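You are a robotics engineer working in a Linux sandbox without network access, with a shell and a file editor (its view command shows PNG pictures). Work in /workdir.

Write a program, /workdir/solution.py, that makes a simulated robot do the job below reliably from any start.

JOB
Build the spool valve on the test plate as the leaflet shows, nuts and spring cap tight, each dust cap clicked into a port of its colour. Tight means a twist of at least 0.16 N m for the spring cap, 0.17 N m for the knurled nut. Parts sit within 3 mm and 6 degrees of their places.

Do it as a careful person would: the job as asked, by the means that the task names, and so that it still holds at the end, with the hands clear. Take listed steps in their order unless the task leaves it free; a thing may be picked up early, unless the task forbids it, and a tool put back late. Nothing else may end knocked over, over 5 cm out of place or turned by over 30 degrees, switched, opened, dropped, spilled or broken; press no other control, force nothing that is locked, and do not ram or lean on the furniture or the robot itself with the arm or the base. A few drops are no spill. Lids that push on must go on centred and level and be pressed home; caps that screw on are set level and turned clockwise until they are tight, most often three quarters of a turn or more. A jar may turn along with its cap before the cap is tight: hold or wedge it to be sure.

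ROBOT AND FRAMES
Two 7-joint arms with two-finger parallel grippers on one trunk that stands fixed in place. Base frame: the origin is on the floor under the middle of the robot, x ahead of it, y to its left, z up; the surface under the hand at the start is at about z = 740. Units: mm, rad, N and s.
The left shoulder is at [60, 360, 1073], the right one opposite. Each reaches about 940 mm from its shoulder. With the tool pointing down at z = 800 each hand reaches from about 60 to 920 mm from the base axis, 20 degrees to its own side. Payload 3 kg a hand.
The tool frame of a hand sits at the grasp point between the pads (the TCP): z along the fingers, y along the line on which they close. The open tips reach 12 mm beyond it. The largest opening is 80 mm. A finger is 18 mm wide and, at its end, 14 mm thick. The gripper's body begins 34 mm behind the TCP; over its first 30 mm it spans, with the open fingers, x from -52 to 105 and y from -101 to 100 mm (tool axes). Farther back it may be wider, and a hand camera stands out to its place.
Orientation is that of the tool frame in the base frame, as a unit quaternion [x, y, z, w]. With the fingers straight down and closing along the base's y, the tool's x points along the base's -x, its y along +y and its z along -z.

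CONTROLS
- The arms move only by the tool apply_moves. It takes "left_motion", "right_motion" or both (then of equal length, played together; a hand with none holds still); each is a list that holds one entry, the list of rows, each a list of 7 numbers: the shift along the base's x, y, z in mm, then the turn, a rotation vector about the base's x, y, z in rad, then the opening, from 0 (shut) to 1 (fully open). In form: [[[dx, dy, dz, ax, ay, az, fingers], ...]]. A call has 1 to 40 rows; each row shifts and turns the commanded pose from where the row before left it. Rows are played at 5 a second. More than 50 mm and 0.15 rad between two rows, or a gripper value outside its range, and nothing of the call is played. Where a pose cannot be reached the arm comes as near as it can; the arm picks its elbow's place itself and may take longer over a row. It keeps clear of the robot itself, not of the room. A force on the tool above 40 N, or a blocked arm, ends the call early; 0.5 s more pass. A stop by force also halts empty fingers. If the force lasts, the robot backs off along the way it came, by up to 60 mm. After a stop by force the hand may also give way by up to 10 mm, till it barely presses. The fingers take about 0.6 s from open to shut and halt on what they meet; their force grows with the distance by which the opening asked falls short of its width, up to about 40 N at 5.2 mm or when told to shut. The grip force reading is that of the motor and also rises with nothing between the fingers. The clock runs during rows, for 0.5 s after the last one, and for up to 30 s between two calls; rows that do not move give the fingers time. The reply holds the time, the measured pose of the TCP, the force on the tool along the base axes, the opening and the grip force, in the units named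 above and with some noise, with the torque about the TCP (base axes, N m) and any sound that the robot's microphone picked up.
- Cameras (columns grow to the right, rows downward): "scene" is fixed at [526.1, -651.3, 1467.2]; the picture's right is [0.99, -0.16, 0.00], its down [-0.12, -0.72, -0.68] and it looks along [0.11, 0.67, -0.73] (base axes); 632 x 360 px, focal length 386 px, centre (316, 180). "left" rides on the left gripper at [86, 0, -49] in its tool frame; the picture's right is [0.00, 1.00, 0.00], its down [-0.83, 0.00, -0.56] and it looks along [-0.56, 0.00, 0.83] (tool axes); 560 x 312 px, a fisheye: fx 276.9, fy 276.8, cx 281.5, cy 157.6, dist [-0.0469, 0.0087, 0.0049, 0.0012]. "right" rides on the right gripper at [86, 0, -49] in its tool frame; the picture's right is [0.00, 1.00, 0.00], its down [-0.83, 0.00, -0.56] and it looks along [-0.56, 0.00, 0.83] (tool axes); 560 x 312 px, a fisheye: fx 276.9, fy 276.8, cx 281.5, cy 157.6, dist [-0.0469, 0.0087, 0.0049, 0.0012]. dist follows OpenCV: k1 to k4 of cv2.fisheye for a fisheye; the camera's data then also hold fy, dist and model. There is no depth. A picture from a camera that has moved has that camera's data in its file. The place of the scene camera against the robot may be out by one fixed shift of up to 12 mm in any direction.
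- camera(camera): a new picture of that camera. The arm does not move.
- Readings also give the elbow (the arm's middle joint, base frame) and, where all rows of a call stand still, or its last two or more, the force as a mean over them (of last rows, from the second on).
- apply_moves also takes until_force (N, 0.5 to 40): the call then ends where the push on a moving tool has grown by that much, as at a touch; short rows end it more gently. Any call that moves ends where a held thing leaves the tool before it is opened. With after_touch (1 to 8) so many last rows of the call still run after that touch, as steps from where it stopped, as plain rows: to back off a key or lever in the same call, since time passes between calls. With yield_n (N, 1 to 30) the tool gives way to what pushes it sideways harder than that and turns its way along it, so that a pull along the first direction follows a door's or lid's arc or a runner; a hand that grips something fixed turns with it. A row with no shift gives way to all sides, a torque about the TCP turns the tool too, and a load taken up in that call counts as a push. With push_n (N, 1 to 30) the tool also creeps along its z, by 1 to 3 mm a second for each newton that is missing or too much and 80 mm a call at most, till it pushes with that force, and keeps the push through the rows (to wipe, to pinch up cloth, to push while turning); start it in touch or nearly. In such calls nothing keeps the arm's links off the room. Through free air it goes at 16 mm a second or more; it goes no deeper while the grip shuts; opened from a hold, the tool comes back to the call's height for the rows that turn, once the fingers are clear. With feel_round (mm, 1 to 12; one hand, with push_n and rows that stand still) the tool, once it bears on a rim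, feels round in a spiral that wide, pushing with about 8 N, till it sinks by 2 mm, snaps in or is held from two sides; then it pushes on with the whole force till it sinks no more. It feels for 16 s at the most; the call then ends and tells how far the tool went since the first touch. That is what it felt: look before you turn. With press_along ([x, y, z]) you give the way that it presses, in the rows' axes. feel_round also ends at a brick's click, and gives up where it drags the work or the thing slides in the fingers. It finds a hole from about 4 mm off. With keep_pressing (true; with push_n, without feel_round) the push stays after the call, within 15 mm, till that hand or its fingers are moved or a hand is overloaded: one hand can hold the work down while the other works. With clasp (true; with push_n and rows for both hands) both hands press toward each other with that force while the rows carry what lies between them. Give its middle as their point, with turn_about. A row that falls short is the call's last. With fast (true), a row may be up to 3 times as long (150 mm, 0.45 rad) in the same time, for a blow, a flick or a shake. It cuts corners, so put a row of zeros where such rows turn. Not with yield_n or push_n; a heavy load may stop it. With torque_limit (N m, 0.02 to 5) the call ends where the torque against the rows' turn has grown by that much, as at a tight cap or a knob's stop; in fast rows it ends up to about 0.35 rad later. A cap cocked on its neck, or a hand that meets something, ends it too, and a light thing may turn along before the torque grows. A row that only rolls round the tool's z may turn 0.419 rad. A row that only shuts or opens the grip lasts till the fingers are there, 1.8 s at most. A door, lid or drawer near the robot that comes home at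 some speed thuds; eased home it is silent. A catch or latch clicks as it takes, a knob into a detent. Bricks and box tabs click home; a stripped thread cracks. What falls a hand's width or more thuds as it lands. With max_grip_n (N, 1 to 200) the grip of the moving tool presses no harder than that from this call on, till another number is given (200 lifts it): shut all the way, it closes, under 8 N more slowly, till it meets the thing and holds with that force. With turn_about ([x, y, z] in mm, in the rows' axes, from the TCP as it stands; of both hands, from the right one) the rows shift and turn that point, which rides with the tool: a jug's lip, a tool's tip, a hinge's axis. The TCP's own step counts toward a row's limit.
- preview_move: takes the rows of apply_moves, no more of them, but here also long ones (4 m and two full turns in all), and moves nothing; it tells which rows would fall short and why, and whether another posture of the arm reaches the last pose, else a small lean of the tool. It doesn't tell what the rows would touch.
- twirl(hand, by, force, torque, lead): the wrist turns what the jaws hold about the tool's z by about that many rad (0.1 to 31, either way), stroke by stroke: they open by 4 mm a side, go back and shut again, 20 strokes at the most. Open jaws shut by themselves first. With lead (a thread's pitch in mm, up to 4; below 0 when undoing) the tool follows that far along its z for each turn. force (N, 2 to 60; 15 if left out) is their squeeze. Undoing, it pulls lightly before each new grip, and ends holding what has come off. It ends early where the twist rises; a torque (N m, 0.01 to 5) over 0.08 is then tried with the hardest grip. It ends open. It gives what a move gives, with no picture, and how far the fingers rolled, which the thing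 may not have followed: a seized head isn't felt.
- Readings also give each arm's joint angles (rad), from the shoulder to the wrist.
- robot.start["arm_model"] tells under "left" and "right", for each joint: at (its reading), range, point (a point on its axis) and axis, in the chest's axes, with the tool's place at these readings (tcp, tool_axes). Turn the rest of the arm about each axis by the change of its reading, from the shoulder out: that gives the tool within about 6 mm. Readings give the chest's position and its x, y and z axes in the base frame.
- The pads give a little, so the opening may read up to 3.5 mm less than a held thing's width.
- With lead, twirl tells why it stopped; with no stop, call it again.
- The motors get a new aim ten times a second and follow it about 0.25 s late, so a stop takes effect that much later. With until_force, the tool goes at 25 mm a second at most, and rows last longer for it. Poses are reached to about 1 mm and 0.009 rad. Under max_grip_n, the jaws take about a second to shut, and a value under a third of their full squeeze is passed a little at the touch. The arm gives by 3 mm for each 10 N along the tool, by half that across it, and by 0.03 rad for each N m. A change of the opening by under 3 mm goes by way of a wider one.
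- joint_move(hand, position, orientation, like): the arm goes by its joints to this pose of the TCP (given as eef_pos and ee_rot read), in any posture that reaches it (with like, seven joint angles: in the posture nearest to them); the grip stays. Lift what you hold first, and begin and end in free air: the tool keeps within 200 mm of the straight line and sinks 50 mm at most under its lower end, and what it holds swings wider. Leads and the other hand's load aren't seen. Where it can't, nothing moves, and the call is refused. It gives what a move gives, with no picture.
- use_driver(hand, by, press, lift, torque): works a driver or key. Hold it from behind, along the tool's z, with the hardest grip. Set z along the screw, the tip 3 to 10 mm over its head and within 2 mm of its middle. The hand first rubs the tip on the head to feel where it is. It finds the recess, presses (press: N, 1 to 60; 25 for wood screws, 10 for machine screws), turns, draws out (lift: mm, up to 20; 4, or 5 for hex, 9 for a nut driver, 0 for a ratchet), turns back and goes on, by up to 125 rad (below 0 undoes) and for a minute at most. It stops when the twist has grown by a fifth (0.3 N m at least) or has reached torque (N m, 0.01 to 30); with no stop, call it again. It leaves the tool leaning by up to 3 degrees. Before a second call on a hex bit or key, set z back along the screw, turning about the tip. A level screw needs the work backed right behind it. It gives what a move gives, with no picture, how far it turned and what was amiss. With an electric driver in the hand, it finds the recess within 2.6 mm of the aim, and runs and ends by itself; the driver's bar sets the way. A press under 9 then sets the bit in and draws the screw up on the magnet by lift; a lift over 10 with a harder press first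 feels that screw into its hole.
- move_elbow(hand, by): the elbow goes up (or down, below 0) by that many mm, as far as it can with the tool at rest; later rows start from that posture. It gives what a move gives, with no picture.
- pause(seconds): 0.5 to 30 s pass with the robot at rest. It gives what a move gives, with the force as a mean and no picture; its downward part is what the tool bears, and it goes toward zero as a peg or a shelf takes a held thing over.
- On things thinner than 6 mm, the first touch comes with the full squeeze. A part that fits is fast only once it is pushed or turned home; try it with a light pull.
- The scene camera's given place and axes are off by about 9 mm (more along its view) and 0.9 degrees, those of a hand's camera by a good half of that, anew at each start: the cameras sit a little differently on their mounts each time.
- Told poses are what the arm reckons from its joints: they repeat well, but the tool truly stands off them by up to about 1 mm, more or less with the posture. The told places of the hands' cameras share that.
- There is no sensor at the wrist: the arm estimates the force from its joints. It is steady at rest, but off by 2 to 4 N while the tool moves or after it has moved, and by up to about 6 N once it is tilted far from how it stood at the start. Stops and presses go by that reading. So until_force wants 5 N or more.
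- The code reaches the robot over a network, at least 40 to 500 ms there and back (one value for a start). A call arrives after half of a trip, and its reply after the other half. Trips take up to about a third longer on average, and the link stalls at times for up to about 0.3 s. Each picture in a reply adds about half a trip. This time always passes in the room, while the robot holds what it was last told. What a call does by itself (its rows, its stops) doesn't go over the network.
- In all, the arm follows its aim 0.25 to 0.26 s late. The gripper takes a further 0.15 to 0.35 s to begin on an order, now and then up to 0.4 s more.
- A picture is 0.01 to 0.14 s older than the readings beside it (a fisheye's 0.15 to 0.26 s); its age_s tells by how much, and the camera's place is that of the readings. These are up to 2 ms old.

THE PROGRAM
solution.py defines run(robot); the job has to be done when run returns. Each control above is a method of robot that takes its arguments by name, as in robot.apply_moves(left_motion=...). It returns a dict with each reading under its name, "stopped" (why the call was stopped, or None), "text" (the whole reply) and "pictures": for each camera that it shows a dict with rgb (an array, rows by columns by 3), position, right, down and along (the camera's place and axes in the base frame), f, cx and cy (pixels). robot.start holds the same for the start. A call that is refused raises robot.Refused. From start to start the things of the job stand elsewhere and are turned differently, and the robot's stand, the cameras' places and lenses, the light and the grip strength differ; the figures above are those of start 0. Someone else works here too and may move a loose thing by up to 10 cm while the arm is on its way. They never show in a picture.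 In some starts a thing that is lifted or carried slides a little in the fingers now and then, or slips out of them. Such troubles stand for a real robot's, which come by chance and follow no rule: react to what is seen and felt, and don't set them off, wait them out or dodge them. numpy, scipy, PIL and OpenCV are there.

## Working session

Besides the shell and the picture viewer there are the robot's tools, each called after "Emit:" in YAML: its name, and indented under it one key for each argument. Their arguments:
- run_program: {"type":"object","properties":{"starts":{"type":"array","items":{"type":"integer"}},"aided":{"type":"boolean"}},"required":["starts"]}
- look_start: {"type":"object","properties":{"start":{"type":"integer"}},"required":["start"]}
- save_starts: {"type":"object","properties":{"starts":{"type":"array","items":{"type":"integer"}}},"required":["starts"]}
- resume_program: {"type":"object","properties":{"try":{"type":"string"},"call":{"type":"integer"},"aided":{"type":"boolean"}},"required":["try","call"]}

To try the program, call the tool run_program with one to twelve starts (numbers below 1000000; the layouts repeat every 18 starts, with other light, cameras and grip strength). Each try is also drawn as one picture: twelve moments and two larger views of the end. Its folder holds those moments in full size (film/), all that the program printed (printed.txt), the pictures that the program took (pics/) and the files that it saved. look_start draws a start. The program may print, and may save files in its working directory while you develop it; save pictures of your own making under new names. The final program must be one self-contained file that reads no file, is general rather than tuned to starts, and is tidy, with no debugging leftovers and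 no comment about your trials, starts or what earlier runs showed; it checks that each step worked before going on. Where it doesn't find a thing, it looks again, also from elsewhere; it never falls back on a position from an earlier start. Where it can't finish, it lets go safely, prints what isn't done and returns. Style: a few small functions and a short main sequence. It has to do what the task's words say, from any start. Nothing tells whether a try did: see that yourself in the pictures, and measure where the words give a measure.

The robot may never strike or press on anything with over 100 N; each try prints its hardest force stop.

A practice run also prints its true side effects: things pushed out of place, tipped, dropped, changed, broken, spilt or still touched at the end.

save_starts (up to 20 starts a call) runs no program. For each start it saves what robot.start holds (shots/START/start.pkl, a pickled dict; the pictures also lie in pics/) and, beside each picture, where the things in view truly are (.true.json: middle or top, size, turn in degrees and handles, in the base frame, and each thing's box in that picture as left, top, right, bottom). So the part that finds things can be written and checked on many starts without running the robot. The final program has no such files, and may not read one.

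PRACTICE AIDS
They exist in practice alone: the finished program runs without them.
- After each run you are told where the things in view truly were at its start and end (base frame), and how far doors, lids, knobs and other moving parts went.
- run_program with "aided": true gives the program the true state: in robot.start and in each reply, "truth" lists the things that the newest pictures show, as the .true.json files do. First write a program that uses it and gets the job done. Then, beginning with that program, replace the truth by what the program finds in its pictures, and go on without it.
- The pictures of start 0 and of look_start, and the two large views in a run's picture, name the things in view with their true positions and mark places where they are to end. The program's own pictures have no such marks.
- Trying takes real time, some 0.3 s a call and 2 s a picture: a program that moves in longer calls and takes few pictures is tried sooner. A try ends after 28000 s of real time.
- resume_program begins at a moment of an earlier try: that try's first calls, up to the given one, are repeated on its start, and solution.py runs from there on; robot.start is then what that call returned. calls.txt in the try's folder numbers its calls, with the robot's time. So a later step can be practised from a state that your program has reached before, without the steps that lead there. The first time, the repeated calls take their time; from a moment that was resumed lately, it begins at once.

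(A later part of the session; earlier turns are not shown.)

```bash
cd /workdir; awk -F's/' '$1>=255 && $1<=480' runs/022_start10/log.txt | cut -c1-260; echo ======; awk -F's/' '$1>=660 && $1<=860' runs/022_start5/log.txt | cut -c1-260
```

```text
259s/444/67 #160    sighting body [ 0.    0.   -1.72] edges 0.58 colour 0.50
259s/444/67 #160 [30] placed body [700.44  19.14 765.16] yaw 0.0 tilt 0.0 err [-0.56 -0.86 -0.09] tilt 0 yaw 90.0
259s/444/68 #160 STEP nut [ 474.89 -114.68  740.  ] up True left y-98 p0 > y-80 p0 at [700.47 -38.86 775.16] cost 1.8
265s/449/68 #162   > joint_move {'hand': 'right', 'position': [400.0, -390.0, 1060.0], 'orientation': [0.0, 1.0, 0.0, 6.123233995736766e-17], 'like': [0.08800737352774077, -0.6020576869166053, 0.0, 2.709433427390974, 0.0, 1.0, 0.0880073735277407]} r [ 399.9 -3
270s/454/68 #165   > joint_move {'hand': 'left', 'position': [474.8938503355793, -114.67753653064902, 960.0], 'orientation': [-0.7518398074789774, -0.6593458151000688, 4.6036910685034595e-17, -4.0373287099675095e-17], 'like': [0.852502305340357, 0.274063194758
273s/459/68 #168    sighting nut [-0.67  0.07  0.  ] edges 0.53 colour 0.71
273s/459/68 #168 [31] above nut [ 474.23 -114.61  740.23] yaw 38.7 tilt 0.0 err [-0.77 -0.61  0.23] tilt 0 yaw -16.0
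282s/468/68 #176 [32] close nut [ 474.15 -114.57  740.17] yaw 38.7 tilt 0.0 err [-0.85 -0.57  0.17] tilt 0 yaw -16.0
286s/473/68 #181 shut [-0.3  -0.33 16.93] 23.9 29.7
294s/487/69 #185 [33] hold nut [699.64 -39.12 799.86] yaw 56.6 tilt 0.4 err [-1.38 -1.18 -0.14] tilt 0 yaw 1.0 slide -0.01 held [-0.3  -1.33 16.93] edges 0.26 colour 0.00
294s/487/69 #185 mark plate [-0.02  0.29  0.  ] -0.05 0.57
299s/494/69 #189 DROPPED nut [699.78 -38.43 787.77]
299s/494/69 #189 foot 5.55
306s/504/69 #190   >  {'push_n': 8, 'feel_round': 3, 'press_along': [0, 0, -1]} l [700.9 -37.6 804.8] F [-1.8, 0.9, 0.4] T -0.02 w 23.40 ['the left tool went since the first touch: [-0.1, 0.2, 0.1]', 'stopped in row 3 (left hand): it sank and bears again, or i
307s/506/69 #191   >  {'until_force': 8} l [700.9 -37.6 804.8] F [-2.2, 0.6, 0.5] T -0.06 w 23.40 ['stopped in row 4 (left hand): FORCE']
307s/506/69 #191 foot 5.65
312s/516/69 #192   >  {'push_n': 8, 'feel_round': 3, 'press_along': [0, 0, -1]} l [701.  -37.6 804.8] F [-4.7, 1.8, 0.9] T -0.19 w 23.40 ['the left tool went since the first touch: [0.0, 0.0, 0.0]', 'stopped in row 3 (left hand): it sank and bears again, or is
314s/520/69 #193   >  {'until_force': 15} l [700.9 -37.6 804.8] F [-4.0, 1.8, 0.5] T -0.13 w 23.40 ['stopped in row 5 (left hand): FORCE']
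314s/520/69 #193 foot 5.65
319s/530/69 #194   >  {'push_n': 8, 'feel_round': 3, 'press_along': [0, 0, -1]} l [701.  -37.6 804.8] F [-3.3, 2.9, 2.0] T -0.12 w 23.40 ['the left tool went since the first touch: [0.0, 0.0, 0.0]', 'stopped in row 3 (left hand): it sank and bears again, or is
321s/533/69 #195   >  {'until_force': 15} l [700.9 -37.6 804.8] F [-2.5, 2.7, 0.4] T -0.12 w 23.40 ['stopped in row 5 (left hand): FORCE']
321s/533/69 #195 foot 5.65
330s/549/69 #196   >  {'push_n': 8, 'feel_round': 3, 'press_along': [0, 0, -1]} l [701.1 -38.  804.8] F [-2.3, -0.4, -0.1] T 0.05 w 23.40 ['the left tool went since the first touch: [0.1, -0.4, 0.0]', 'stopped in row 3 (left hand): it sank and bears again, or 
330s/549/69 #196 TROUBLE the nut does not go in
336s/563/71 #201   >  {} l [700.9 -36.6 808. ] F [2.1, -2.5, -3.0] T -0.10 w 23.40 ['stopped in row 3 (left hand): the force on the tool passed its limit at 40 N (the readings are from after the stop)']
336s/563/71 #201 TROUBLE the left arm did not get to [432.  19. 766.]: stopped in row 3 (left hand): the force on the tool passed its limit at 40 N (the readings are from after the stop); the commanded pose is now the measured one
341s/575/73 #206   >  {} l [679.9 -40.5 820.3] F [-2.7, 0.6, -1.4] T -0.11 w 0.00 ['stopped in row 4 (left hand): the held thing left the tool']
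341s/575/73 #206 TROUBLE the left arm did not get to [432.  19. 766.]: stopped in row 4 (left hand): the held thing left the tool; the commanded pose is now the measured one
351s/585/73 #214   > joint_move {'hand': 'left', 'position': [400.0, 390.0, 1060.0], 'orientation': [0.0, 1.0, 0.0, 6.123233995736766e-17], 'like': [-0.08800737352774077, -0.6020576869166053, 0.0, 2.709433427390974, 0.0, 1.0, -0.0880073735277407]} l [ 399.8  3
384s/625/73 #243   > joint_move {'hand': 'left', 'position': [400.0, 390.0, 1060.0], 'orientation': [0.0, 1.0, 0.0, 6.123233995736766e-17], 'like': [-0.08800737352774077, -0.6020576869166053, 0.0, 2.709433427390974, 0.0, 1.0, -0.0880073735277407]} l [ 399.4  3
390s/630/73 #245   > joint_move {'hand': 'right', 'position': [400.0, -390.0, 1060.0], 'orientation': [0.0, 1.0, 0.0, 6.123233995736766e-17], 'like': [0.08800737352774077, -0.6020576869166053, 0.0, 2.709433427390974, 0.0, 1.0, 0.0880073735277407]} r [ 400.2 -3
391s/637/76 #246 [49] found sleeve [615.58 325.26 740.  ] yaw -89.5 tilt 0.0 err [-0.42 -0.74 -0.25] tilt 0 yaw 106.0 0.78 True False
391s/638/78 #246 [49] found red [ 740.91 -196.15  740.  ] yaw -39.4 tilt 0.0 err [-0.09 -1.15  0.  ] tilt 0 yaw 179.0 1.10 True False
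391s/640/79 #246 [49] found green [556.24  24.02 740.  ] yaw 52.1 tilt 0.0 err [-0.76 -0.98  0.  ] tilt 0 yaw 155.0 1.07 True False
391s/641/80 #246 [49] found yellow [ 718.99 -159.11  740.  ] yaw 61.2 tilt 0.0 err [-0.01 -1.11  0.  ] tilt 0 yaw 82.0 1.06 True False
391s/643/82 #246 [49] found yellow [ 754.86 -133.17  740.  ] yaw 91.7 tilt 0.0 err [-0.14 -1.17  0.  ] tilt 0 yaw 9.0 1.06 True False
391s/646/85 #246 [49] found cap [759.95 124.58 740.  ] yaw 0.0 tilt 0.0 err [-1.05 -1.42 -1.  ] tilt 0 yaw 128.0 0.72 True False
391s/649/87 #246 [49] found spool [550.82 264.3  740.  ] yaw -82.9 tilt 0.0 err [-1.18 -1.7  -0.5 ] tilt 0 yaw -111.0 0.82 True False
391s/650/89 #246 [49] found nut [ 423.55 -192.05  740.  ] yaw -179.6 tilt 0.0 err [-0.45 -1.05  0.  ] tilt 0 yaw -66.0 0.94 True False
391s/652/91 #246 [49] found nut [700.02 -39.28 784.16] yaw 64.6 tilt 0.0 err [-0.98 -1.28  2.16] tilt 0 yaw -5.0 0.94 True True
391s/654/92 #246 [49] found seat [597.85 173.67 740.  ] yaw 140.0 tilt 0.0 err [-1.15 -1.33 -0.75] tilt 0 yaw -99.0 1.00 True False
391s/655/93 #246 [49] found spring [799.65 341.63 740.  ] yaw -139.4 tilt 0.0 err [-1.35 -1.37 -0.15] tilt 0 yaw 126.0 0.67 True False
414s/670/93 #247   > joint_move {'hand': 'right', 'position': [677.812540615169, -24.646550081373185, 960.0], 'orientation': [0.28723083218694745, 0.9578613934391519, -1.7587815962708788e-17, 5.865209447510404e-17], 'like': [-0.4973045838715436, 0.493821436696
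422s/678/94 #252   > joint_move {'hand': 'right', 'position': [698.4041087314715, -43.02820129565073, 960.0], 'orientation': [-0.54913597767254, 0.835733018389021, 3.362488086766642e-17, 5.1173888295593535e-17], 'like': [-0.4608489168151823, 0.5235238875314907
429s/684/94 #257   > joint_move {'hand': 'right', 'position': [725.9009648075914, -45.44081083322968, 960.0], 'orientation': [-0.993186437148973, 0.11653626501363903, 6.081512956055269e-17, 7.135788196677037e-18], 'like': [-0.441309576456436, 0.595329726438104
432s/696/97 #260 [52] examined nut [700.81 -39.18 784.16] yaw 143.5 tilt 0.0 err [-0.19 -1.18  2.16] tilt 0 yaw -5.0 score 0.90 next [(np.float64(0.75), np.float64(0.6), 155), (np.float64(0.75), np.float64(0.6), 151)]
432s/704/106 #260 STEP nut [700.81 -39.18 784.16] up True left y-82 p0 > y-80 p0 at [700.47 -38.86 775.16] cost 4.1
449s/714/106 #262   > joint_move {'hand': 'right', 'position': [400.0, -390.0, 1060.0], 'orientation': [0.0, 1.0, 0.0, 6.123233995736766e-17], 'like': [0.08800737352774077, -0.6020576869166053, 0.0, 2.709433427390974, 0.0, 1.0, 0.0880073735277407]} r [ 400.5 -
454s/717/106 #265   > joint_move {'hand': 'left', 'position': [700.8081430979961, -39.18146467443448, 960.0], 'orientation': [-0.659345815100069, -0.7518398074789773, 4.03732870996751e-17, -4.603691068503459e-17], 'like': [0.5571125929992772, 0.651426685025170
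457s/720/106 #268    sighting nut [-0.99  1.53  0.  ] edges 0.67 colour 0.71
457s/720/106 #268 [53] above nut [699.81 -37.66 784.39] yaw 143.5 tilt 0.0 err [-1.19  0.34  2.39] tilt 0 yaw -5.0
466s/729/106 #276 [54] close nut [699.8  -37.64 784.38] yaw 143.5 tilt 0.0 err [-1.2   0.36  2.38] tilt 0 yaw -5.0
471s/734/106 #281 shut [-0.44 -1.06 17.42] 23.7 29.9
474s/740/107 #283   >  {} l [699.9 -40.8 829.9] F [-1.3, 1.2, -0.7] T -0.03 w 0.00 ['stopped in row 3 (left hand): the held thing left the tool']
474s/740/107 #283 TROUBLE the left arm did not get to [700. -39. 817.]: stopped in row 3 (left hand): the held thing left the tool; the commanded pose is now the measured one
======
660s/905/140 #408   > joint_move {'hand': 'left', 'position': [400.0, 390.0, 1060.0], 'orientation': [0.0, 1.0, 0.0, 6.123233995736766e-17], 'like': [-0.08800737352774077, -0.6020576869166053, 0.0, 2.709433427390974, 0.0, 1.0, -0.0880073735277407]} l [ 400.1  
664s/911/140 #411   > joint_move {'hand': 'right', 'position': [573.3672266418034, 45.21746585009773, 960.0], 'orientation': [-0.06540312923014306, 0.9978589232386035, 4.00478664329577e-18, 6.110123681723901e-17], 'like': [-0.6682024729193854, 0.34552660424059
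667s/915/140 #414    sighting nut [ 2.26 -0.16  0.  ] edges 0.51 colour 0.67
667s/915/140 #414 [74] above nut [575.63  45.05 740.81] yaw 65.3 tilt 0.0 err [1.63 0.05 0.81] tilt 0 yaw 111.0
675s/924/140 #422 [75] close nut [575.54  45.24 741.09] yaw 65.3 tilt 0.0 err [1.54 0.24 1.09] tilt 0 yaw 111.0
679s/928/140 #427 shut [-1.03  0.   17.3 ] 23.6 39.2
690s/948/142 #431 [76] hold nut [700.52  29.08 799.5 ] yaw 157.3 tilt 0.4 err [-1.52  4.04  9.5 ] tilt 0 yaw -155.0 slide 0.00 held [-1.03  0.81 17.3 ] edges 0.22 colour 0.00
690s/948/142 #431 mark plate [-0.29  0.2   0.  ] -0.10 0.67
694s/954/142 #435   >  {'until_force': 8} r [703.5  27.4 809. ] F [0.8, 0.4, -1.3] T -0.10 w 23.20 ['stopped in row 4 (right hand): FORCE']
694s/954/142 #435 foot 8.88
701s/964/142 #436   >  {'push_n': 8, 'feel_round': 3, 'press_along': [0, 0, -1]} r [701.2  30.  808.3] F [0.2, 1.2, 0.1] T -0.09 w 23.20 ['the right tool went since the first touch: [-2.2, 2.7, -0.8]', 'stopped in row 3 (right hand): it sank and bears again, o
702s/967/142 #437   >  {'until_force': 8} r [701.2  30.  808.3] F [-0.5, 1.7, -0.1] T -0.06 w 23.20 ['stopped in row 4 (right hand): FORCE']
702s/967/142 #437 foot 8.18
706s/973/142 #438   >  {'push_n': 8, 'feel_round': 3, 'press_along': [0, 0, -1]} r [701.2  29.9 808.1] F [-0.7, 1.0, -1.0] T 0.05 w 23.20 ['the right tool went since the first touch: [-0.1, -0.1, -0.1]', 'stopped in row 3 (right hand): it sank and bears again,
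708s/975/142 #439   >  {'until_force': 15} r [701.2  29.9 808.1] F [0.3, 0.7, -0.1] T 0.06 w 23.20 ['stopped in row 5 (right hand): FORCE']
708s/975/142 #439 foot 7.99
713s/985/142 #440   >  {'push_n': 8, 'feel_round': 3, 'press_along': [0, 0, -1]} r [701.2  30.  808. ] F [0.3, 1.7, -0.9] T -0.07 w 23.20 ['the right tool went since the first touch: [0.0, 0.1, -0.2]', 'stopped in row 3 (right hand): it sank and bears again, o
715s/988/142 #441   >  {'until_force': 15} r [701.2  30.  807.9] F [-0.2, 1.3, -1.0] T -0.01 w 23.20 ['stopped in row 6 (right hand): FORCE']
715s/988/142 #441 foot 7.78
718s/993/142 #442   >  {'push_n': 8, 'feel_round': 3, 'press_along': [0, 0, -1]} r [701.1  29.9 807.8] F [0.9, 1.7, -0.8] T 0.13 w 23.20 ['the right tool went since the first touch: [0.0, 0.0, -0.1]', 'stopped in row 3 (right hand): it sank and bears again, or
718s/993/142 #442 TROUBLE the nut does not go in
724s/1008/144 #447   >  {} r [695.6  24.1 842.9] F [0.2, -1.6, -0.6] T -0.25 w 0.00 ['stopped in row 4 (right hand): the held thing left the tool']
724s/1008/144 #447 TROUBLE the right arm did not get to [ 492. -151.  766.]: stopped in row 4 (right hand): the held thing left the tool; the commanded pose is now the measured one
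733s/1019/144 #455   > joint_move {'hand': 'right', 'position': [400.0, -390.0, 1060.0], 'orientation': [0.0, 1.0, 0.0, 6.123233995736766e-17], 'like': [0.08800737352774077, -0.6020576869166053, 0.0, 2.709433427390974, 0.0, 1.0, 0.0880073735277407]} r [ 400.5 
738s/1023/144 #457   > joint_move {'hand': 'left', 'position': [679.0643279036424, 13.79452172693726, 960.0], 'orientation': [-0.2810478013349453, 0.9596937706189371, 1.72092145156121e-17, 5.876429521750678e-17], 'like': [0.5099095022619584, 0.5130140369725492
746s/1031/144 #462   > joint_move {'hand': 'left', 'position': [699.8912576550366, 31.909067704746498, 960.0], 'orientation': [0.5545140356507892, 0.8321743713106499, -3.395419194210101e-17, 5.0955984007902415e-17], 'like': [0.47377903418764883, 0.542726580527
752s/1037/144 #467   > joint_move {'hand': 'left', 'position': [727.4169429394902, 33.96684040183574, 960.0], 'orientation': [0.9939173043621596, 0.11012897933540529, -6.085988227021422e-17, 6.743455101823455e-18], 'like': [0.45440533599584676, 0.6145274164194
755s/1042/144 #470    sighting nut [ 0.    0.   -0.67] edges 0.68 colour 0.65
755s/1048/150 #470 STEP nut [701.46  28.14 781.25] up True right y82 p0 > y100 p0 at [701.46  28.14 774.92] cost 2.9
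766s/1056/150 #472   > joint_move {'hand': 'left', 'position': [400.0, 390.0, 1060.0], 'orientation': [0.0, 1.0, 0.0, 6.123233995736766e-17], 'like': [-0.08800737352774077, -0.6020576869166053, 0.0, 2.709433427390974, 0.0, 1.0, -0.0880073735277407]} l [ 399.8 
772s/1062/150 #475   > joint_move {'hand': 'right', 'position': [701.4621733986494, 28.143616373701388, 960.0], 'orientation': [-0.6593458151000688, 0.7518398074789774, 4.0373287099675095e-17, 4.6036910685034595e-17], 'like': [-0.5441551934477707, 0.6356143953
774s/1066/150 #478    sighting nut [0.92 0.36 0.  ] edges 0.67 colour 0.68
774s/1066/150 #478 [84] above nut [702.38  28.5  782.07] yaw 0.1 tilt 0.0 err [1.38 0.5  0.07] tilt 0 yaw -156.0
782s/1075/150 #486 [85] close nut [702.41  28.49 782.12] yaw 0.1 tilt 0.0 err [1.41 0.49 0.12] tilt 0 yaw -156.0
783s/1076/150 #488 shut [ 0.1  -0.94 18.37] 24.0 39.2
789s/1087/151 #492 [86] hold nut [702.82  28.89 798.74] yaw 17.4 tilt 0.6 err [ 1.74  0.85 -0.27] tilt 1 yaw -139.0 slide 0.01 held [ 0.1  -1.32 18.37] edges 0.26 colour 0.00
789s/1087/151 #492 mark plate [-0.18  0.03  0.  ] -0.09 0.65
792s/1091/151 #494   >  {'until_force': 8} r [701.5  28.4 800.6] F [-0.2, 1.1, 0.5] T 0.15 w 24.00 ['stopped in row 7 (right hand): FORCE']
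792s/1091/151 #494 foot -0.59
799s/1101/151 #501    sighting nut [0.   0.   6.76] edges 0.64 colour 0.66
799s/1101/151 #501 [87] placed nut [701.46  28.14 774.92] yaw 0.1 tilt 0.0 err [ 0.46  0.14 -7.08] tilt 0 yaw -172.0
799s/1101/152 #501 STEP sleeve [492.85 -30.53 740.  ] up True right y82 p0 > y75 p0 at [701.58 -29.86 764.92] cost 2.7
804s/1106/152 #504   > joint_move {'hand': 'right', 'position': [492.8548956718008, -30.52810012524548, 960.0], 'orientation': [-0.6593458151000688, 0.7518398074789774, 4.0373287099675095e-17, 4.6036910685034595e-17], 'like': [-0.6506054314422954, 0.0120629822
806s/1110/152 #507    sighting sleeve [ 0.59 -0.06  0.  ] edges 0.56 colour 0.59
806s/1110/152 #507 [88] above sleeve [493.44 -30.59 740.81] yaw 106.0 tilt 0.0 err [ 1.44 -0.59  0.56] tilt 0 yaw 165.0
814s/1118/152 #515 [89] close sleeve [493.41 -30.3  740.43] yaw 106.0 tilt 0.0 err [ 1.41 -0.3   0.18] tilt 0 yaw 165.0
819s/1123/152 #520 shut [-0.35  0.43 87.67] 27.4 38.9
826s/1139/153 #524 [90] hold sleeve [701.54 -29.38 856.73] yaw 98.5 tilt 0.6 err [ 0.93 -0.64  0.48] tilt 1 yaw 158.0 slide -0.00 held [-0.35 -0.21 87.67] edges 0.60 colour 0.80
826s/1139/153 #524 mark body [ 0.28 -0.92  0.  ] 0.00 0.55
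833s/1148/153 #530 DROPPED sleeve [701.86 -31.05 844.93]
833s/1148/153 #530 foot 77.12
833s/1148/153 #530 TROUBLE the sleeve has slipped
842s/1160/153 #538   > joint_move {'hand': 'right', 'position': [698.149601559679, -27.647854020580958, 960.0], 'orientation': [0.2820953211233237, 0.9593863819131105, -1.7273356603406155e-17, 5.874547308777255e-17], 'like': [-0.4801535341666397, 0.54396595453
849s/1169/153 #543   > joint_move {'hand': 'right', 'position': [700.001113555908, -33.61827589656677, 960.0], 'orientation': [-0.5536052294999421, 0.8327792323721315, 3.3898543614916996e-17, 5.099302106604603e-17], 'like': [-0.471592201658943, 0.5406648925318
856s/1176/153 #548   > joint_move {'hand': 'right', 'position': [705.5593196240588, -30.75813964921773, 960.0], 'orientation': [-0.9937964854837952, 0.11121396243303648, 6.085248424758094e-17, 6.809891155705606e-18], 'like': [-0.4716236902526288, 0.55960695727
858s/1179/153 #551    sighting sleeve [ 0.    0.   -1.01] edges 0.57 colour 0.37
858s/1191/162 #551 TROUBLE there is no way to take the sleeve
```

```bash
cd /workdir; awk -F's/' '$1>=940 && $1<=1020' runs/022_start6/log.txt | cut -c1-260; echo ...; awk -F's/' '$1>=1195 && $1<=1515' runs/022_start6/log.txt | grep -v ' found ' | cut -c1-260
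```

```text
944s/1291/185 #515 [96] close seat [583.64 171.47 740.73] yaw -8.8 tilt 0.0 err [-0.36 -0.53 -0.02] tilt 0 yaw 85.0
948s/1295/185 #519 shut [-0.2  -0.2  14.37] 28.1 22.2
957s/1308/186 #523 [97] hold seat [700.82 -30.79 879.52] yaw -16.5 tilt 0.7 err [-0.27  0.26  0.77] tilt 1 yaw 77.0 slide -0.00 held [-0.2  -0.97 14.37] edges 0.53 colour 0.59
957s/1308/186 #523 mark body [-0.32 -0.29  0.  ] 0.00 0.53
964s/1315/187 #528 DROPPED seat [701.16 -30.03 866.43]
964s/1315/187 #528 foot 7.09
982s/1349/187 #529   >  {'push_n': 8, 'feel_round': 3, 'press_along': [0, 0, -1]} l [702.5 -28.9 878. ] F [0.0, -2.0, 7.8] T -0.06 w 27.50 ['the left tool went since the first touch: [-0.3, 1.2, -1.7]']
983s/1354/187 #530   >  {'until_force': 8} l [702.3 -28.5 877.6] F [0.9, 0.0, 0.9] T -0.11 w 27.50 ['stopped in row 5 (left hand): FORCE']
983s/1354/187 #530 foot 3.89
1001s/1393/187 #531   >  {'push_n': 8, 'feel_round': 3, 'press_along': [0, 0, -1]} l [703.5 -27.7 877.8] F [-3.5, -5.6, 7.1] T -0.01 w 27.50 ['the left tool went since the first touch: [1.5, 0.4, -0.1]']
1002s/1397/187 #532   >  {'until_force': 15} l [704.8 -27.5 877.4] F [-6.0, -6.7, 19.2] T -0.05 w 27.50 []
1002s/1397/187 #532 foot 3.70
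1019s/1443/187 #533   >  {'push_n': 8, 'feel_round': 3, 'press_along': [0, 0, -1]} l [701.  -29.8 877.7] F [3.2, -1.7, 6.7] T -0.02 w 27.50 ['the left tool went since the first touch: [-3.9, -2.3, 0.0]']
...
1199s/1704/199 #634 shut [ 0.5   0.64 61.5 ] 43.4 22.3
1211s/1716/201 #638 DROPPED cap [699.85 -30.94 910.5 ]
1211s/1716/201 #638 TROUBLE the right arm did not get to [701. -30. 973.]: dropped
1221s/1725/202 #645   > joint_move {'hand': 'right', 'position': [698.0585364674072, -28.103929460486565, 960.0], 'orientation': [0.28233800127178654, 0.959314991563174, -1.7288216476757738e-17, 5.874110168959556e-17], 'like': [-0.479649597665128, 0.5430830916
1228s/1733/202 #649   > joint_move {'hand': 'right', 'position': [699.9070276361527, -34.0752873000821, 960.0], 'orientation': [-0.553394549526532, 0.8329192473189263, 3.3885643187162944e-17, 5.1001594508867285e-17], 'like': [-0.471084794809708, 0.539782024911
1234s/1739/202 #653   > joint_move {'hand': 'right', 'position': [705.4666800097107, -31.21796345868397, 960.0], 'orientation': [-0.9937683206792239, 0.11146535252891432, 6.08507596506926e-17, 6.825284359518313e-18], 'like': [-0.47111630884829303, 0.5587240895
1237s/1742/202 #656    sighting cap [ 0.    0.   -0.86] edges 0.45 colour 0.90
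1237s/1753/208 #656 STEP cap [701.49 -30.31 838.68] up True right y75 p0 > y75 p0 at [701.49 -30.31 834.04] cost 1.3
1248s/1759/208 #658   > joint_move {'hand': 'right', 'position': [701.4880641321961, -30.3140742513199, 980.675620003986], 'orientation': [-0.6087614290087207, 0.7933533402912352, 3.727588677399492e-17, 4.85788814390261e-17], 'like': [-0.4747367607933074, 0.54
1250s/1763/208 #661    sighting cap [ 0.27 -0.58  0.  ] edges 0.46 colour 0.75
1250s/1763/208 #661 [115] above cap [701.75 -30.89 838.92] yaw 0.1 tilt 0.0 err [ 0.75 -0.89 -1.08] tilt 0 yaw 3.0
1259s/1770/208 #669 [116] close cap [701.76 -30.97 839.09] yaw 0.1 tilt 0.0 err [ 0.76 -0.97 -0.91] tilt 0 yaw 3.0
1262s/1773/208 #670 shut [ 0.46 -0.48 62.3 ] 43.2 22.1
1266s/1781/211 #672   >  {} r [700.7 -31.  911.3] F [1.3, -2.5, -8.9] T -0.08 w 42.70 ['stopped in row 2 (right hand): the force on the tool passed its limit at 40 N (the readings are from after the stop)']
1266s/1781/211 #672 TROUBLE the right arm did not get to [701. -30. 973.]: stopped in row 2 (right hand): the force on the tool passed its limit at 40 N (the readings are from after the stop); the commanded pose is now the measured one
1273s/1798/213 #677   >  {} r [700.7 -29.3 958. ] F [1.6, -0.2, -0.6] T -0.08 w 0.00 ['stopped in row 4 (right hand): the held thing left the tool']
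1273s/1798/213 #677 TROUBLE the right arm did not get to [491. -30. 812.]: stopped in row 4 (right hand): the held thing left the tool; the commanded pose is now the measured one
1284s/1811/213 #684   > joint_move {'hand': 'right', 'position': [698.0585364674072, -28.103929460486565, 960.0], 'orientation': [0.28233800127178654, 0.959314991563174, -1.7288216476757738e-17, 5.874110168959556e-17], 'like': [-0.479649597665128, 0.5430830916
1290s/1818/213 #688   > joint_move {'hand': 'right', 'position': [699.9070276361527, -34.0752873000821, 960.0], 'orientation': [-0.553394549526532, 0.8329192473189263, 3.3885643187162944e-17, 5.1001594508867285e-17], 'like': [-0.471084794809708, 0.539782024911
1296s/1825/213 #692   > joint_move {'hand': 'right', 'position': [705.4666800097107, -31.21796345868397, 960.0], 'orientation': [-0.9937683206792239, 0.11146535252891432, 6.08507596506926e-17, 6.825284359518313e-18], 'like': [-0.47111630884829303, 0.5587240895
1299s/1829/213 #695    sighting cap [ 0.    0.   -0.39] edges 0.45 colour 0.90
1299s/1837/218 #695 STEP cap [701.49 -30.31 839.15] up True right y75 p0 > y75 p0 at [701.49 -30.31 834.04] cost 1.1
1309s/1843/218 #697   > joint_move {'hand': 'right', 'position': [701.4880641321961, -30.3140742513199, 981.1526458072287], 'orientation': [-0.6087614290087207, 0.7933533402912352, 3.727588677399492e-17, 4.85788814390261e-17], 'like': [-0.4747367607933074, 0.5
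1311s/1847/218 #700    sighting cap [ 0.41 -0.24  0.  ] edges 0.47 colour 0.91
1311s/1847/218 #700 [124] above cap [701.89 -30.56 839.4 ] yaw 0.1 tilt 0.0 err [ 0.89 -1.56 -0.6 ] tilt 0 yaw 5.0
1320s/1857/218 #708 [125] close cap [701.97 -30.51 839.37] yaw 0.1 tilt 0.0 err [ 0.97 -1.51 -0.63] tilt 0 yaw 5.0
1326s/1862/218 #713 shut [ 0.39  0.73 62.33] 43.4 22.0
1333s/1875/221 #717 [126] hold cap [701.53 -30.48 910.07] yaw 0.1 tilt 0.2 err [ 0.63 -1.5  -0.93] tilt 1 yaw 5.0 slide -0.00 held [ 0.39 -0.03 62.33] edges 0.42 colour 0.47
1333s/1875/221 #717 mark body [ 0.03 -0.11  0.  ] 0.00 0.50
1344s/1889/221 #721   >  {'until_force': 8} r [701.3 -30.5 901.7] F [1.5, -1.0, -0.6] T 0.23 w 43.40 ['stopped in row 34 (right hand): FORCE']
1344s/1889/221 #721 foot 0.13
1398s/1945/221 #722   > twirl {'hand': 'right', 'by': 12, 'force': 15, 'lead': 1.5, 'torque': 0.3} r [701.4 -29.8 897.8] F [0.4, -1.0, -1.1] T 0.00 w 66.00 ['fingers rolled: 12.008', 'strokes: 6']
1439s/1990/221 #723   > twirl {'hand': 'right', 'by': 12, 'force': 15, 'lead': 1.5, 'torque': 0.3} r [700.8 -30.1 896.3] F [2.0, -0.2, 1.0] T 0.09 w 64.80 ['fingers rolled: 7.016', 'strokes: 5', 'stopped: the twist at the wrist rose to the torque asked for']
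1442s/1994/221 #727    sighting cap [ 0.    0.   -0.57] edges 0.51 colour 0.92
1442s/1994/221 #727 [127] placed cap [701.49 -30.31 834.04] yaw 0.1 tilt 0.0 err [ 0.49 -0.31  0.04] tilt 0 yaw 5.0
1442s/1995/221 #727 STEP red [ 826.73 -133.46  740.  ] up True right y38 p25 > y15 p25 at [631.31  44.52 756.54] cost 2.3
1447s/1998/221 #729   > joint_move {'hand': 'right', 'position': [826.7291895276509, -133.4597141305037, 960.0], 'orientation': [-0.313820066506243, 0.9244841044476331, 0.06957223377468652, 0.20495319165427847], 'like': [-0.2435655245078516, 0.5410093904339919
1451s/2002/222 #732    sighting red [-0.59 -0.38  0.  ] edges 0.63 colour 0.77
1451s/2002/222 #732 [128] above red [ 826.14 -133.84  740.24] yaw -94.3 tilt 0.0 err [ 1.14 -0.84  0.24] tilt 0 yaw -8.0
1460s/2009/222 #740 [129] close red [ 826.07 -133.8   740.59] yaw -94.3 tilt 0.0 err [ 1.07 -0.8   0.59] tilt 0 yaw -8.0
1463s/2011/222 #742 shut [12.05 -0.38 25.07] 19.0 21.7
1480s/2030/225 #747 [130] hold red [630.34  43.47 779.78] yaw -116.0 tilt 0.4 err [ 0.3  -1.59  0.78] tilt 0 yaw -52.0 slide -0.00 held [12.05 -1.08 25.07] edges 0.62 colour 0.57
1480s/2030/225 #747 mark plate [ 0.04 -0.17  0.  ] -0.06 0.62
1485s/2033/225 #750   >  {'until_force': 8} r [631.8  45.  785.5] F [-0.5, -0.7, 0.4] T 0.32 w 18.90 ['stopped in row 10 (right hand): FORCE']
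1485s/2033/225 #750 foot 0.44
1487s/2035/225 #751   >  {'until_force': 20} r [631.4  45.1 784.5] F [-2.4, -4.0, 10.0] T 0.21 w 18.90 ['heard: snap']
1494s/2040/225 #757    sighting red [0.   0.   0.22] edges 0.60 colour 0.59
1494s/2040/225 #757 [131] placed red [631.31  44.52 756.54] yaw 0.1 tilt 0.0 err [ 0.31 -0.48  0.54] tilt 0 yaw -52.0
1494s/2041/227 #757 STEP yellow [ 743.69 -246.19  740.  ] up True right y52 p-15 > y120 p-15 at [631.43  -5.48 756.54] cost 1.9
1501s/2045/227 #760   > joint_move {'hand': 'right', 'position': [743.6875866567927, -246.18557562440407, 960.0], 'orientation': [-0.4385048491613819, 0.8891998708988254, -0.05773025859628022, -0.11706538385822032], 'like': [-0.21486153449336737, 0.58533533570
1501s/2045/227 #760 TROUBLE apply_moves was refused: row 1 steps farther than a row can; nothing moved
1504s/2057/233 #764 STEP yellow [ 743.69 -246.19  740.  ] up True right y52 p-15 > y120 p-15 at [631.43  -5.48 756.54] cost 2.1
1512s/2061/233 #765 TROUBLE apply_moves was refused: row 1 steps farther than a row can; nothing moved
```

```bash
cd /workdir; grep -E '^(75[0-9]|76[0-6]) ' runs/022_start6/joints.txt | cut -c1-260; sed -n 755,768p runs/022_start6/calls.txt | cut -c1-250; awk -F's/' '$1>=1019 && $1<=1080' runs/022_start6/log.txt | cut -c1-260; cat runs/022_start6/printed.txt | head -20; ls runs/022_start6
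```

```text
750 apply_moves l [ 401.  390. 1060.] y-0 p0 el [ -63.  349. 1375.] q [-0.09 -0.64 -0.    2.71  0.    1.08 -0.09] r [632.  45. 786.] y15 p25 el [ 266. -165. 1235.] q [ 0.82  0.8  -0.22  1.85 -0.16  0.1   0.59]
751 apply_moves l [ 400.  390. 1060.] y-0 p0 el [ -64.  349. 1375.] q [-0.09 -0.64 -0.    2.71  0.    1.08 -0.09] r [631.  45. 784.] y15 p25 el [ 266. -164. 1235.] q [ 0.83  0.8  -0.23  1.85 -0.16  0.1   0.59]
752 apply_moves l [ 401.  390. 1060.] y-0 p0 el [ -64.  349. 1375.] q [-0.09 -0.64 -0.    2.71  0.    1.08 -0.09] r [631.  45. 784.] y15 p25 el [ 266. -165. 1235.] q [ 0.83  0.8  -0.23  1.85 -0.16  0.1   0.59]
753 pause l [ 401.  390. 1060.] y-0 p0 el [ -63.  349. 1375.] q [-0.09 -0.64 -0.    2.71  0.    1.08 -0.09] r [631.  45. 785.] y15 p25 el [ 266. -165. 1235.] q [ 0.83  0.8  -0.23  1.85 -0.16  0.1   0.59]
754 apply_moves l [ 401.  390. 1060.] y-0 p0 el [ -63.  349. 1375.] q [-0.09 -0.64 -0.    2.71  0.    1.08 -0.09] r [632.  45. 788.] y15 p25 el [ 263. -164. 1237.] q [ 0.83  0.8  -0.23  1.85 -0.16  0.11  0.6 ]
755 apply_moves l [ 401.  390. 1060.] y-0 p0 el [ -63.  349. 1375.] q [-0.09 -0.64 -0.    2.71  0.    1.08 -0.09] r [632.  45. 848.] y15 p25 el [ 246. -182. 1274.] q [ 0.84  0.66 -0.24  1.9  -0.17  0.2   0.58]
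756 pause l [ 401.  390. 1060.] y-0 p0 el [ -64.  349. 1375.] q [-0.09 -0.64 -0.    2.71  0.    1.08 -0.09] r [632.  45. 849.] y15 p25 el [ 246. -182. 1274.] q [ 0.84  0.66 -0.24  1.9  -0.17  0.2   0.58]
758 apply_moves l [ 401.  390. 1060.] y-0 p0 el [ -64.  349. 1375.] q [-0.09 -0.64 -0.    2.71  0.    1.08 -0.09] r [632.  45. 849.] y15 p25 el [ 246. -182. 1274.] q [ 0.84  0.66 -0.24  1.9  -0.17  0.2   0.58]
759 apply_moves l [ 401.  390. 1060.] y-0 p0 el [ -64.  349. 1375.] q [-0.09 -0.64 -0.    2.71  0.    1.08 -0.09] r [632.  46. 960.] y15 p25 el [ 214. -219. 1324.] q [ 0.83  0.44 -0.21  1.91 -0.16  0.39  0.53]
760 joint_move l [ 400.  390. 1060.] y-0 p0 el [ -64.  349. 1375.] q [-0.09 -0.65 -0.    2.71  0.    1.08 -0.09] r [679. -41. 913.] y41 p-1 el [ 297. -273. 1280.] q [ 0.25  0.64  0.31  1.6  -0.45  0.95  0.05]
761 pause l [ 400.  390. 1060.] y-0 p0 el [ -64.  349. 1375.] q [-0.09 -0.65 -0.    2.71  0.    1.08 -0.09] r [679. -41. 912.] y41 p-1 el [ 297. -273. 1281.] q [ 0.25  0.64  0.31  1.6  -0.45  0.95  0.05]
763 pause l [ 400.  390. 1060.] y-0 p0 el [ -64.  349. 1375.] q [-0.09 -0.65 -0.    2.71  0.    1.08 -0.09] r [679. -41. 913.] y41 p-1 el [ 297. -273. 1281.] q [ 0.25  0.64  0.31  1.6  -0.45  0.95  0.05]
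765 apply_moves l [ 400.  390. 1060.] y-0 p0 el [ -64.  349. 1375.] q [-0.09 -0.65 -0.    2.71  0.    1.08 -0.09] r [679. -41. 913.] y41 p-1 el [ 297. -273. 1281.] q [ 0.25  0.64  0.31  1.6  -0.45  0.95  0.05]
766 pause l [ 400.  390. 1060.] y-0 p0 el [ -64.  349. 1375.] q [-0.09 -0.65 -0.    2.71  0.    1.08 -0.09] r [679. -41. 913.] y41 p-1 el [ 297. -273. 1281.] q [ 0.25  0.64  0.31  1.6  -0.45  0.95  0.05]
755 1492.3 s apply_moves
756 1493.5 s pause
757 1493.8 s camera
758 1496.3 s apply_moves
759 1498.6 s apply_moves
760 1500.7 s joint_move
761 1502.3 s pause
762 1502.6 s camera
763 1504.0 s pause
764 1504.2 s camera
765 1512.3 s apply_moves
766 1513.8 s pause
767 1514.1 s camera
768 1515.5 s pause
1019s/1443/187 #533   >  {'push_n': 8, 'feel_round': 3, 'press_along': [0, 0, -1]} l [701.  -29.8 877.7] F [3.2, -1.7, 6.7] T -0.02 w 27.50 ['the left tool went since the first touch: [-3.9, -2.3, 0.0]']
1021s/1445/187 #534   >  {'until_force': 15} l [701.7 -30.3 877.5] F [0.6, 1.5, 18.0] T -0.12 w 27.50 []
1021s/1445/187 #534 foot 3.79
1038s/1487/187 #535   >  {'push_n': 8, 'feel_round': 3, 'press_along': [0, 0, -1]} l [703.6 -31.  877.6] F [-2.5, 3.7, 8.4] T -0.04 w 27.50 ['the left tool went since the first touch: [1.8, -0.7, 0.3]']
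1038s/1487/187 #535 TROUBLE the seat does not go in
1055s/1516/189 #545   >  {'until_force': 6} l [492.5  88.8 758.6] F [-0.4, 1.1, 0.1] T 0.03 w 27.50 ['stopped in row 8 (left hand): FORCE']
1060s/1528/195 #549 STEP seat [491.2   89.18 740.54] up True right y98 p0 > y75 p0 at [701.49 -30.31 859.04] cost 1.8
1070s/1535/195 #551   > joint_move {'hand': 'left', 'position': [400.0, 390.0, 1060.0], 'orientation': [0.0, 1.0, 0.0, 6.123233995736766e-17], 'like': [-0.08800737352774077, -0.6020576869166053, 0.0, 2.709433427390974, 0.0, 1.0, -0.0880073735277407]} l [ 399.4
1075s/1540/195 #554   > joint_move {'hand': 'right', 'position': [491.19938225100543, 89.17931582809587, 960.0], 'orientation': [-0.7518398074789774, 0.6593458151000688, 4.6036910685034595e-17, 4.0373287099675095e-17], 'like': [-0.8058182785698454, 0.250459272
1078s/1544/195 #557    sighting seat [ 2.01 -1.58  0.  ] edges 0.56 colour 0.93
1078s/1544/195 #557 [100] above seat [493.21  87.6  740.78] yaw 0.1 tilt 0.0 err [ 1.21 -1.4   0.03] tilt 0 yaw 71.0
Mishap: the body is not where it was.
Mishap: the right arm did not get to [702. -88. 817.]: dropped.
Mishap: the right arm did not get to [701.  28. 817.]: dropped.
Mishap: the seat does not go in.
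Mishap: the right arm did not get to [701. -30. 973.]: dropped.
Mishap: the right arm did not get to [701. -30. 973.]: stopped in row 2 (right hand): the force on the tool passed its limit at 40 N (the readings are from after the stop); the commanded pose is now the measured one.
Mishap: the right arm did not get to [491. -30. 812.]: stopped in row 4 (right hand): the held thing left the tool; the commanded pose is now the measured one.
Mishap: apply_moves was refused: row 1 steps farther than a row can; nothing moved.
Mishap: apply_moves was refused: row 1 steps farther than a row can; nothing moved.
Mishap: apply_moves was refused: row 1 steps farther than a row can; nothing moved.
Mishap: apply_moves was refused: row 1 steps farther than a row can; nothing moved.
Mishap: apply_moves was refused: row 1 steps farther than a row can; nothing moved.
Mishap: apply_moves was refused: row 1 steps farther than a row can; nothing moved.
Mishap: apply_moves was refused: row 1 steps farther than a row can; nothing moved.
Mishap: apply_moves was refused: row 1 steps farther than a row can; nothing moved.
Stopped, as the yellow could not be put in. Not done: yellow, yellow, green.
calls.txt
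film
film.png
joints.txt
log.txt
pics
printed.txt
shots.pkl
solution.py
```

```bash
cd /workdir; for s in 2 12 14 9 13; do python3 dev/rc.py "022_start$s" | cut -c1-260 | head -40; done
```

```text
== 022_start2 4 placed 1770s/2280/429 #975 end 313 MB  aside sleeve 0>0
  287 drop nut@-0,-58,34: [45 nut@-43,-83,16 t180] aside nut 37>-53 [50 nut@-231,-151,-13 t90] aside nut -53>37 [55 nut@-240,-149,-25 t0]
  663 drop nut@-76,21,49: [76 nut@-84,11,0 t0]
  902 drop spool@-43,55,37:
  1010  spool is not to be had:
  1131  spool is not to be had:
  1252  spool is not to be had:
  1372  spool is not to be had:
  1492  spool is not to be had:
  1618  spool is not to be had:
  1742  spool is not to be had:
== 022_start12 3 placed 1407s/1971/375 #819 end 304 MB  [22 yellow@-137,-393,-25 t0] aside sleeve 25>25 aside nut 15>15
  238  fingers did not shut on the nut: [41 nut@129,126,-25 t0] aside nut 25>25
  469 drop nut@-174,-25,-17:
  621 drop sleeve@-1,1,80:
  648 re is no way to take the sleeve:
  753  sleeve is not to be had:
  869  sleeve is not to be had:
  991  sleeve is not to be had:
  1110  sleeve is not to be had:
  1225  sleeve is not to be had: [192 yellow@-137,-393,-25 t0]
  1378  sleeve is not to be had:
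== 022_start14 2 placed 1232s/1742/340 #697 end 256 MB  aside sleeve 0>0
  221 drop body@66,94,10: [38 body@65,98,-25 t0]
  469 drop nut@-124,-97,10: [63 nut@-126,-96,-25 t0]
  587  fingers did not shut on the nut: [80 nut@-165,-12,-25 t0]
  696  nut is not where it was: [96 nut@-165,-12,-25 t0]
  803  nut is not where it was: [112 nut@-165,-13,-25 t0]
  910  nut is not where it was: [128 nut@-165,-12,-25 t0]
  1016  nut is not where it was: [144 nut@-165,-12,-25 t0]
  1119  nut is not where it was: [160 nut@-165,-12,-25 t0]
  1224  nut is not where it was:
== 022_start9 12 placed 2295s/2617/309 #1151 end 254 MB 
  258 drop nut@0,-58,35: [43 nut@62,-300,-13 t90] aside nut 0>0 [48 nut@-204,-4,-13 t90] aside nut 37>-53
  509  nut is not where it was: [64 nut@-204,-4,-13 t90] aside nut 37>-53
  635  nut is not where it was: [80 nut@-204,-4,-13 t90] aside nut -53>37 HARD [85 nut@-209,3,-25 t0]
  936 drop nut@-150,59,-16:
  1056 drop sleeve@62,115,-17: [114 sleeve@58,139,-25 t0]
  1276 drop spool@1,2,88:
  1408 drop seat@22,-98,36: [147 seat@23,-150,-7 t180] aside seat -53>37 [152 seat@-211,-15,-11 t90] aside seat 37>-53
  1619  left arm did not get to [432.  14. 804.]: None: aside seat -53>37 HARD HARD HARD HARD HARD HARD HARD HARD HARD [160 seat@-209,3,-25 t0]
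  2070 drop yellow@-70,26,3:
  2275 drop green@-69,-75,0:
== 022_start13 12 placed 1948s/2452/289 #1229 end 257 MB  [22 yellow@8,-161,-16 t90] [25 nut@93,-32,-25 t0] aside nut 15>15 aside cap 25>25
  242  fingers did not shut on the cap: [44 yellow@8,-162,-16 t90] [47 cap@61,-190,-25 t0] aside yellow 0>0 [52 yellow@-264,114,-16 t90] aside yellow 0>0 [57 yellow@-258,113,-16 t90] aside yellow 37>-53
  525  left arm did not get to [482.  43. 760.]: None: aside yellow 37>-53
  547  left arm did not get to [483.  44. 760.]: None: aside yellow 37>-53
  568  left arm did not get to [483.  44. 760.]: None: aside yellow -53>37 [74 yellow@-267,122,-25 t0]
  682 drop body@-1,0,21:
  824 drop nut@-36,59,36: [107 nut@-46,60,-0 t0]
  1113 drop spring@-67,86,9: [140 spring@-81,145,-25 t0]
  1447 drop yellow@-70,26,1: aside yellow -15>-15
  1507  right arm  11  the held thing left the tool: [177 yellow@-122,17,-16 t90] aside yellow 0>0 [182 yellow@-207,7,-16 t90] aside yellow 37>-53 [187 yellow@-210,-29,-25 t0]
  1796 drop yellow@-70,-25,1:
  1891 drop green@6,-139,-17:
```

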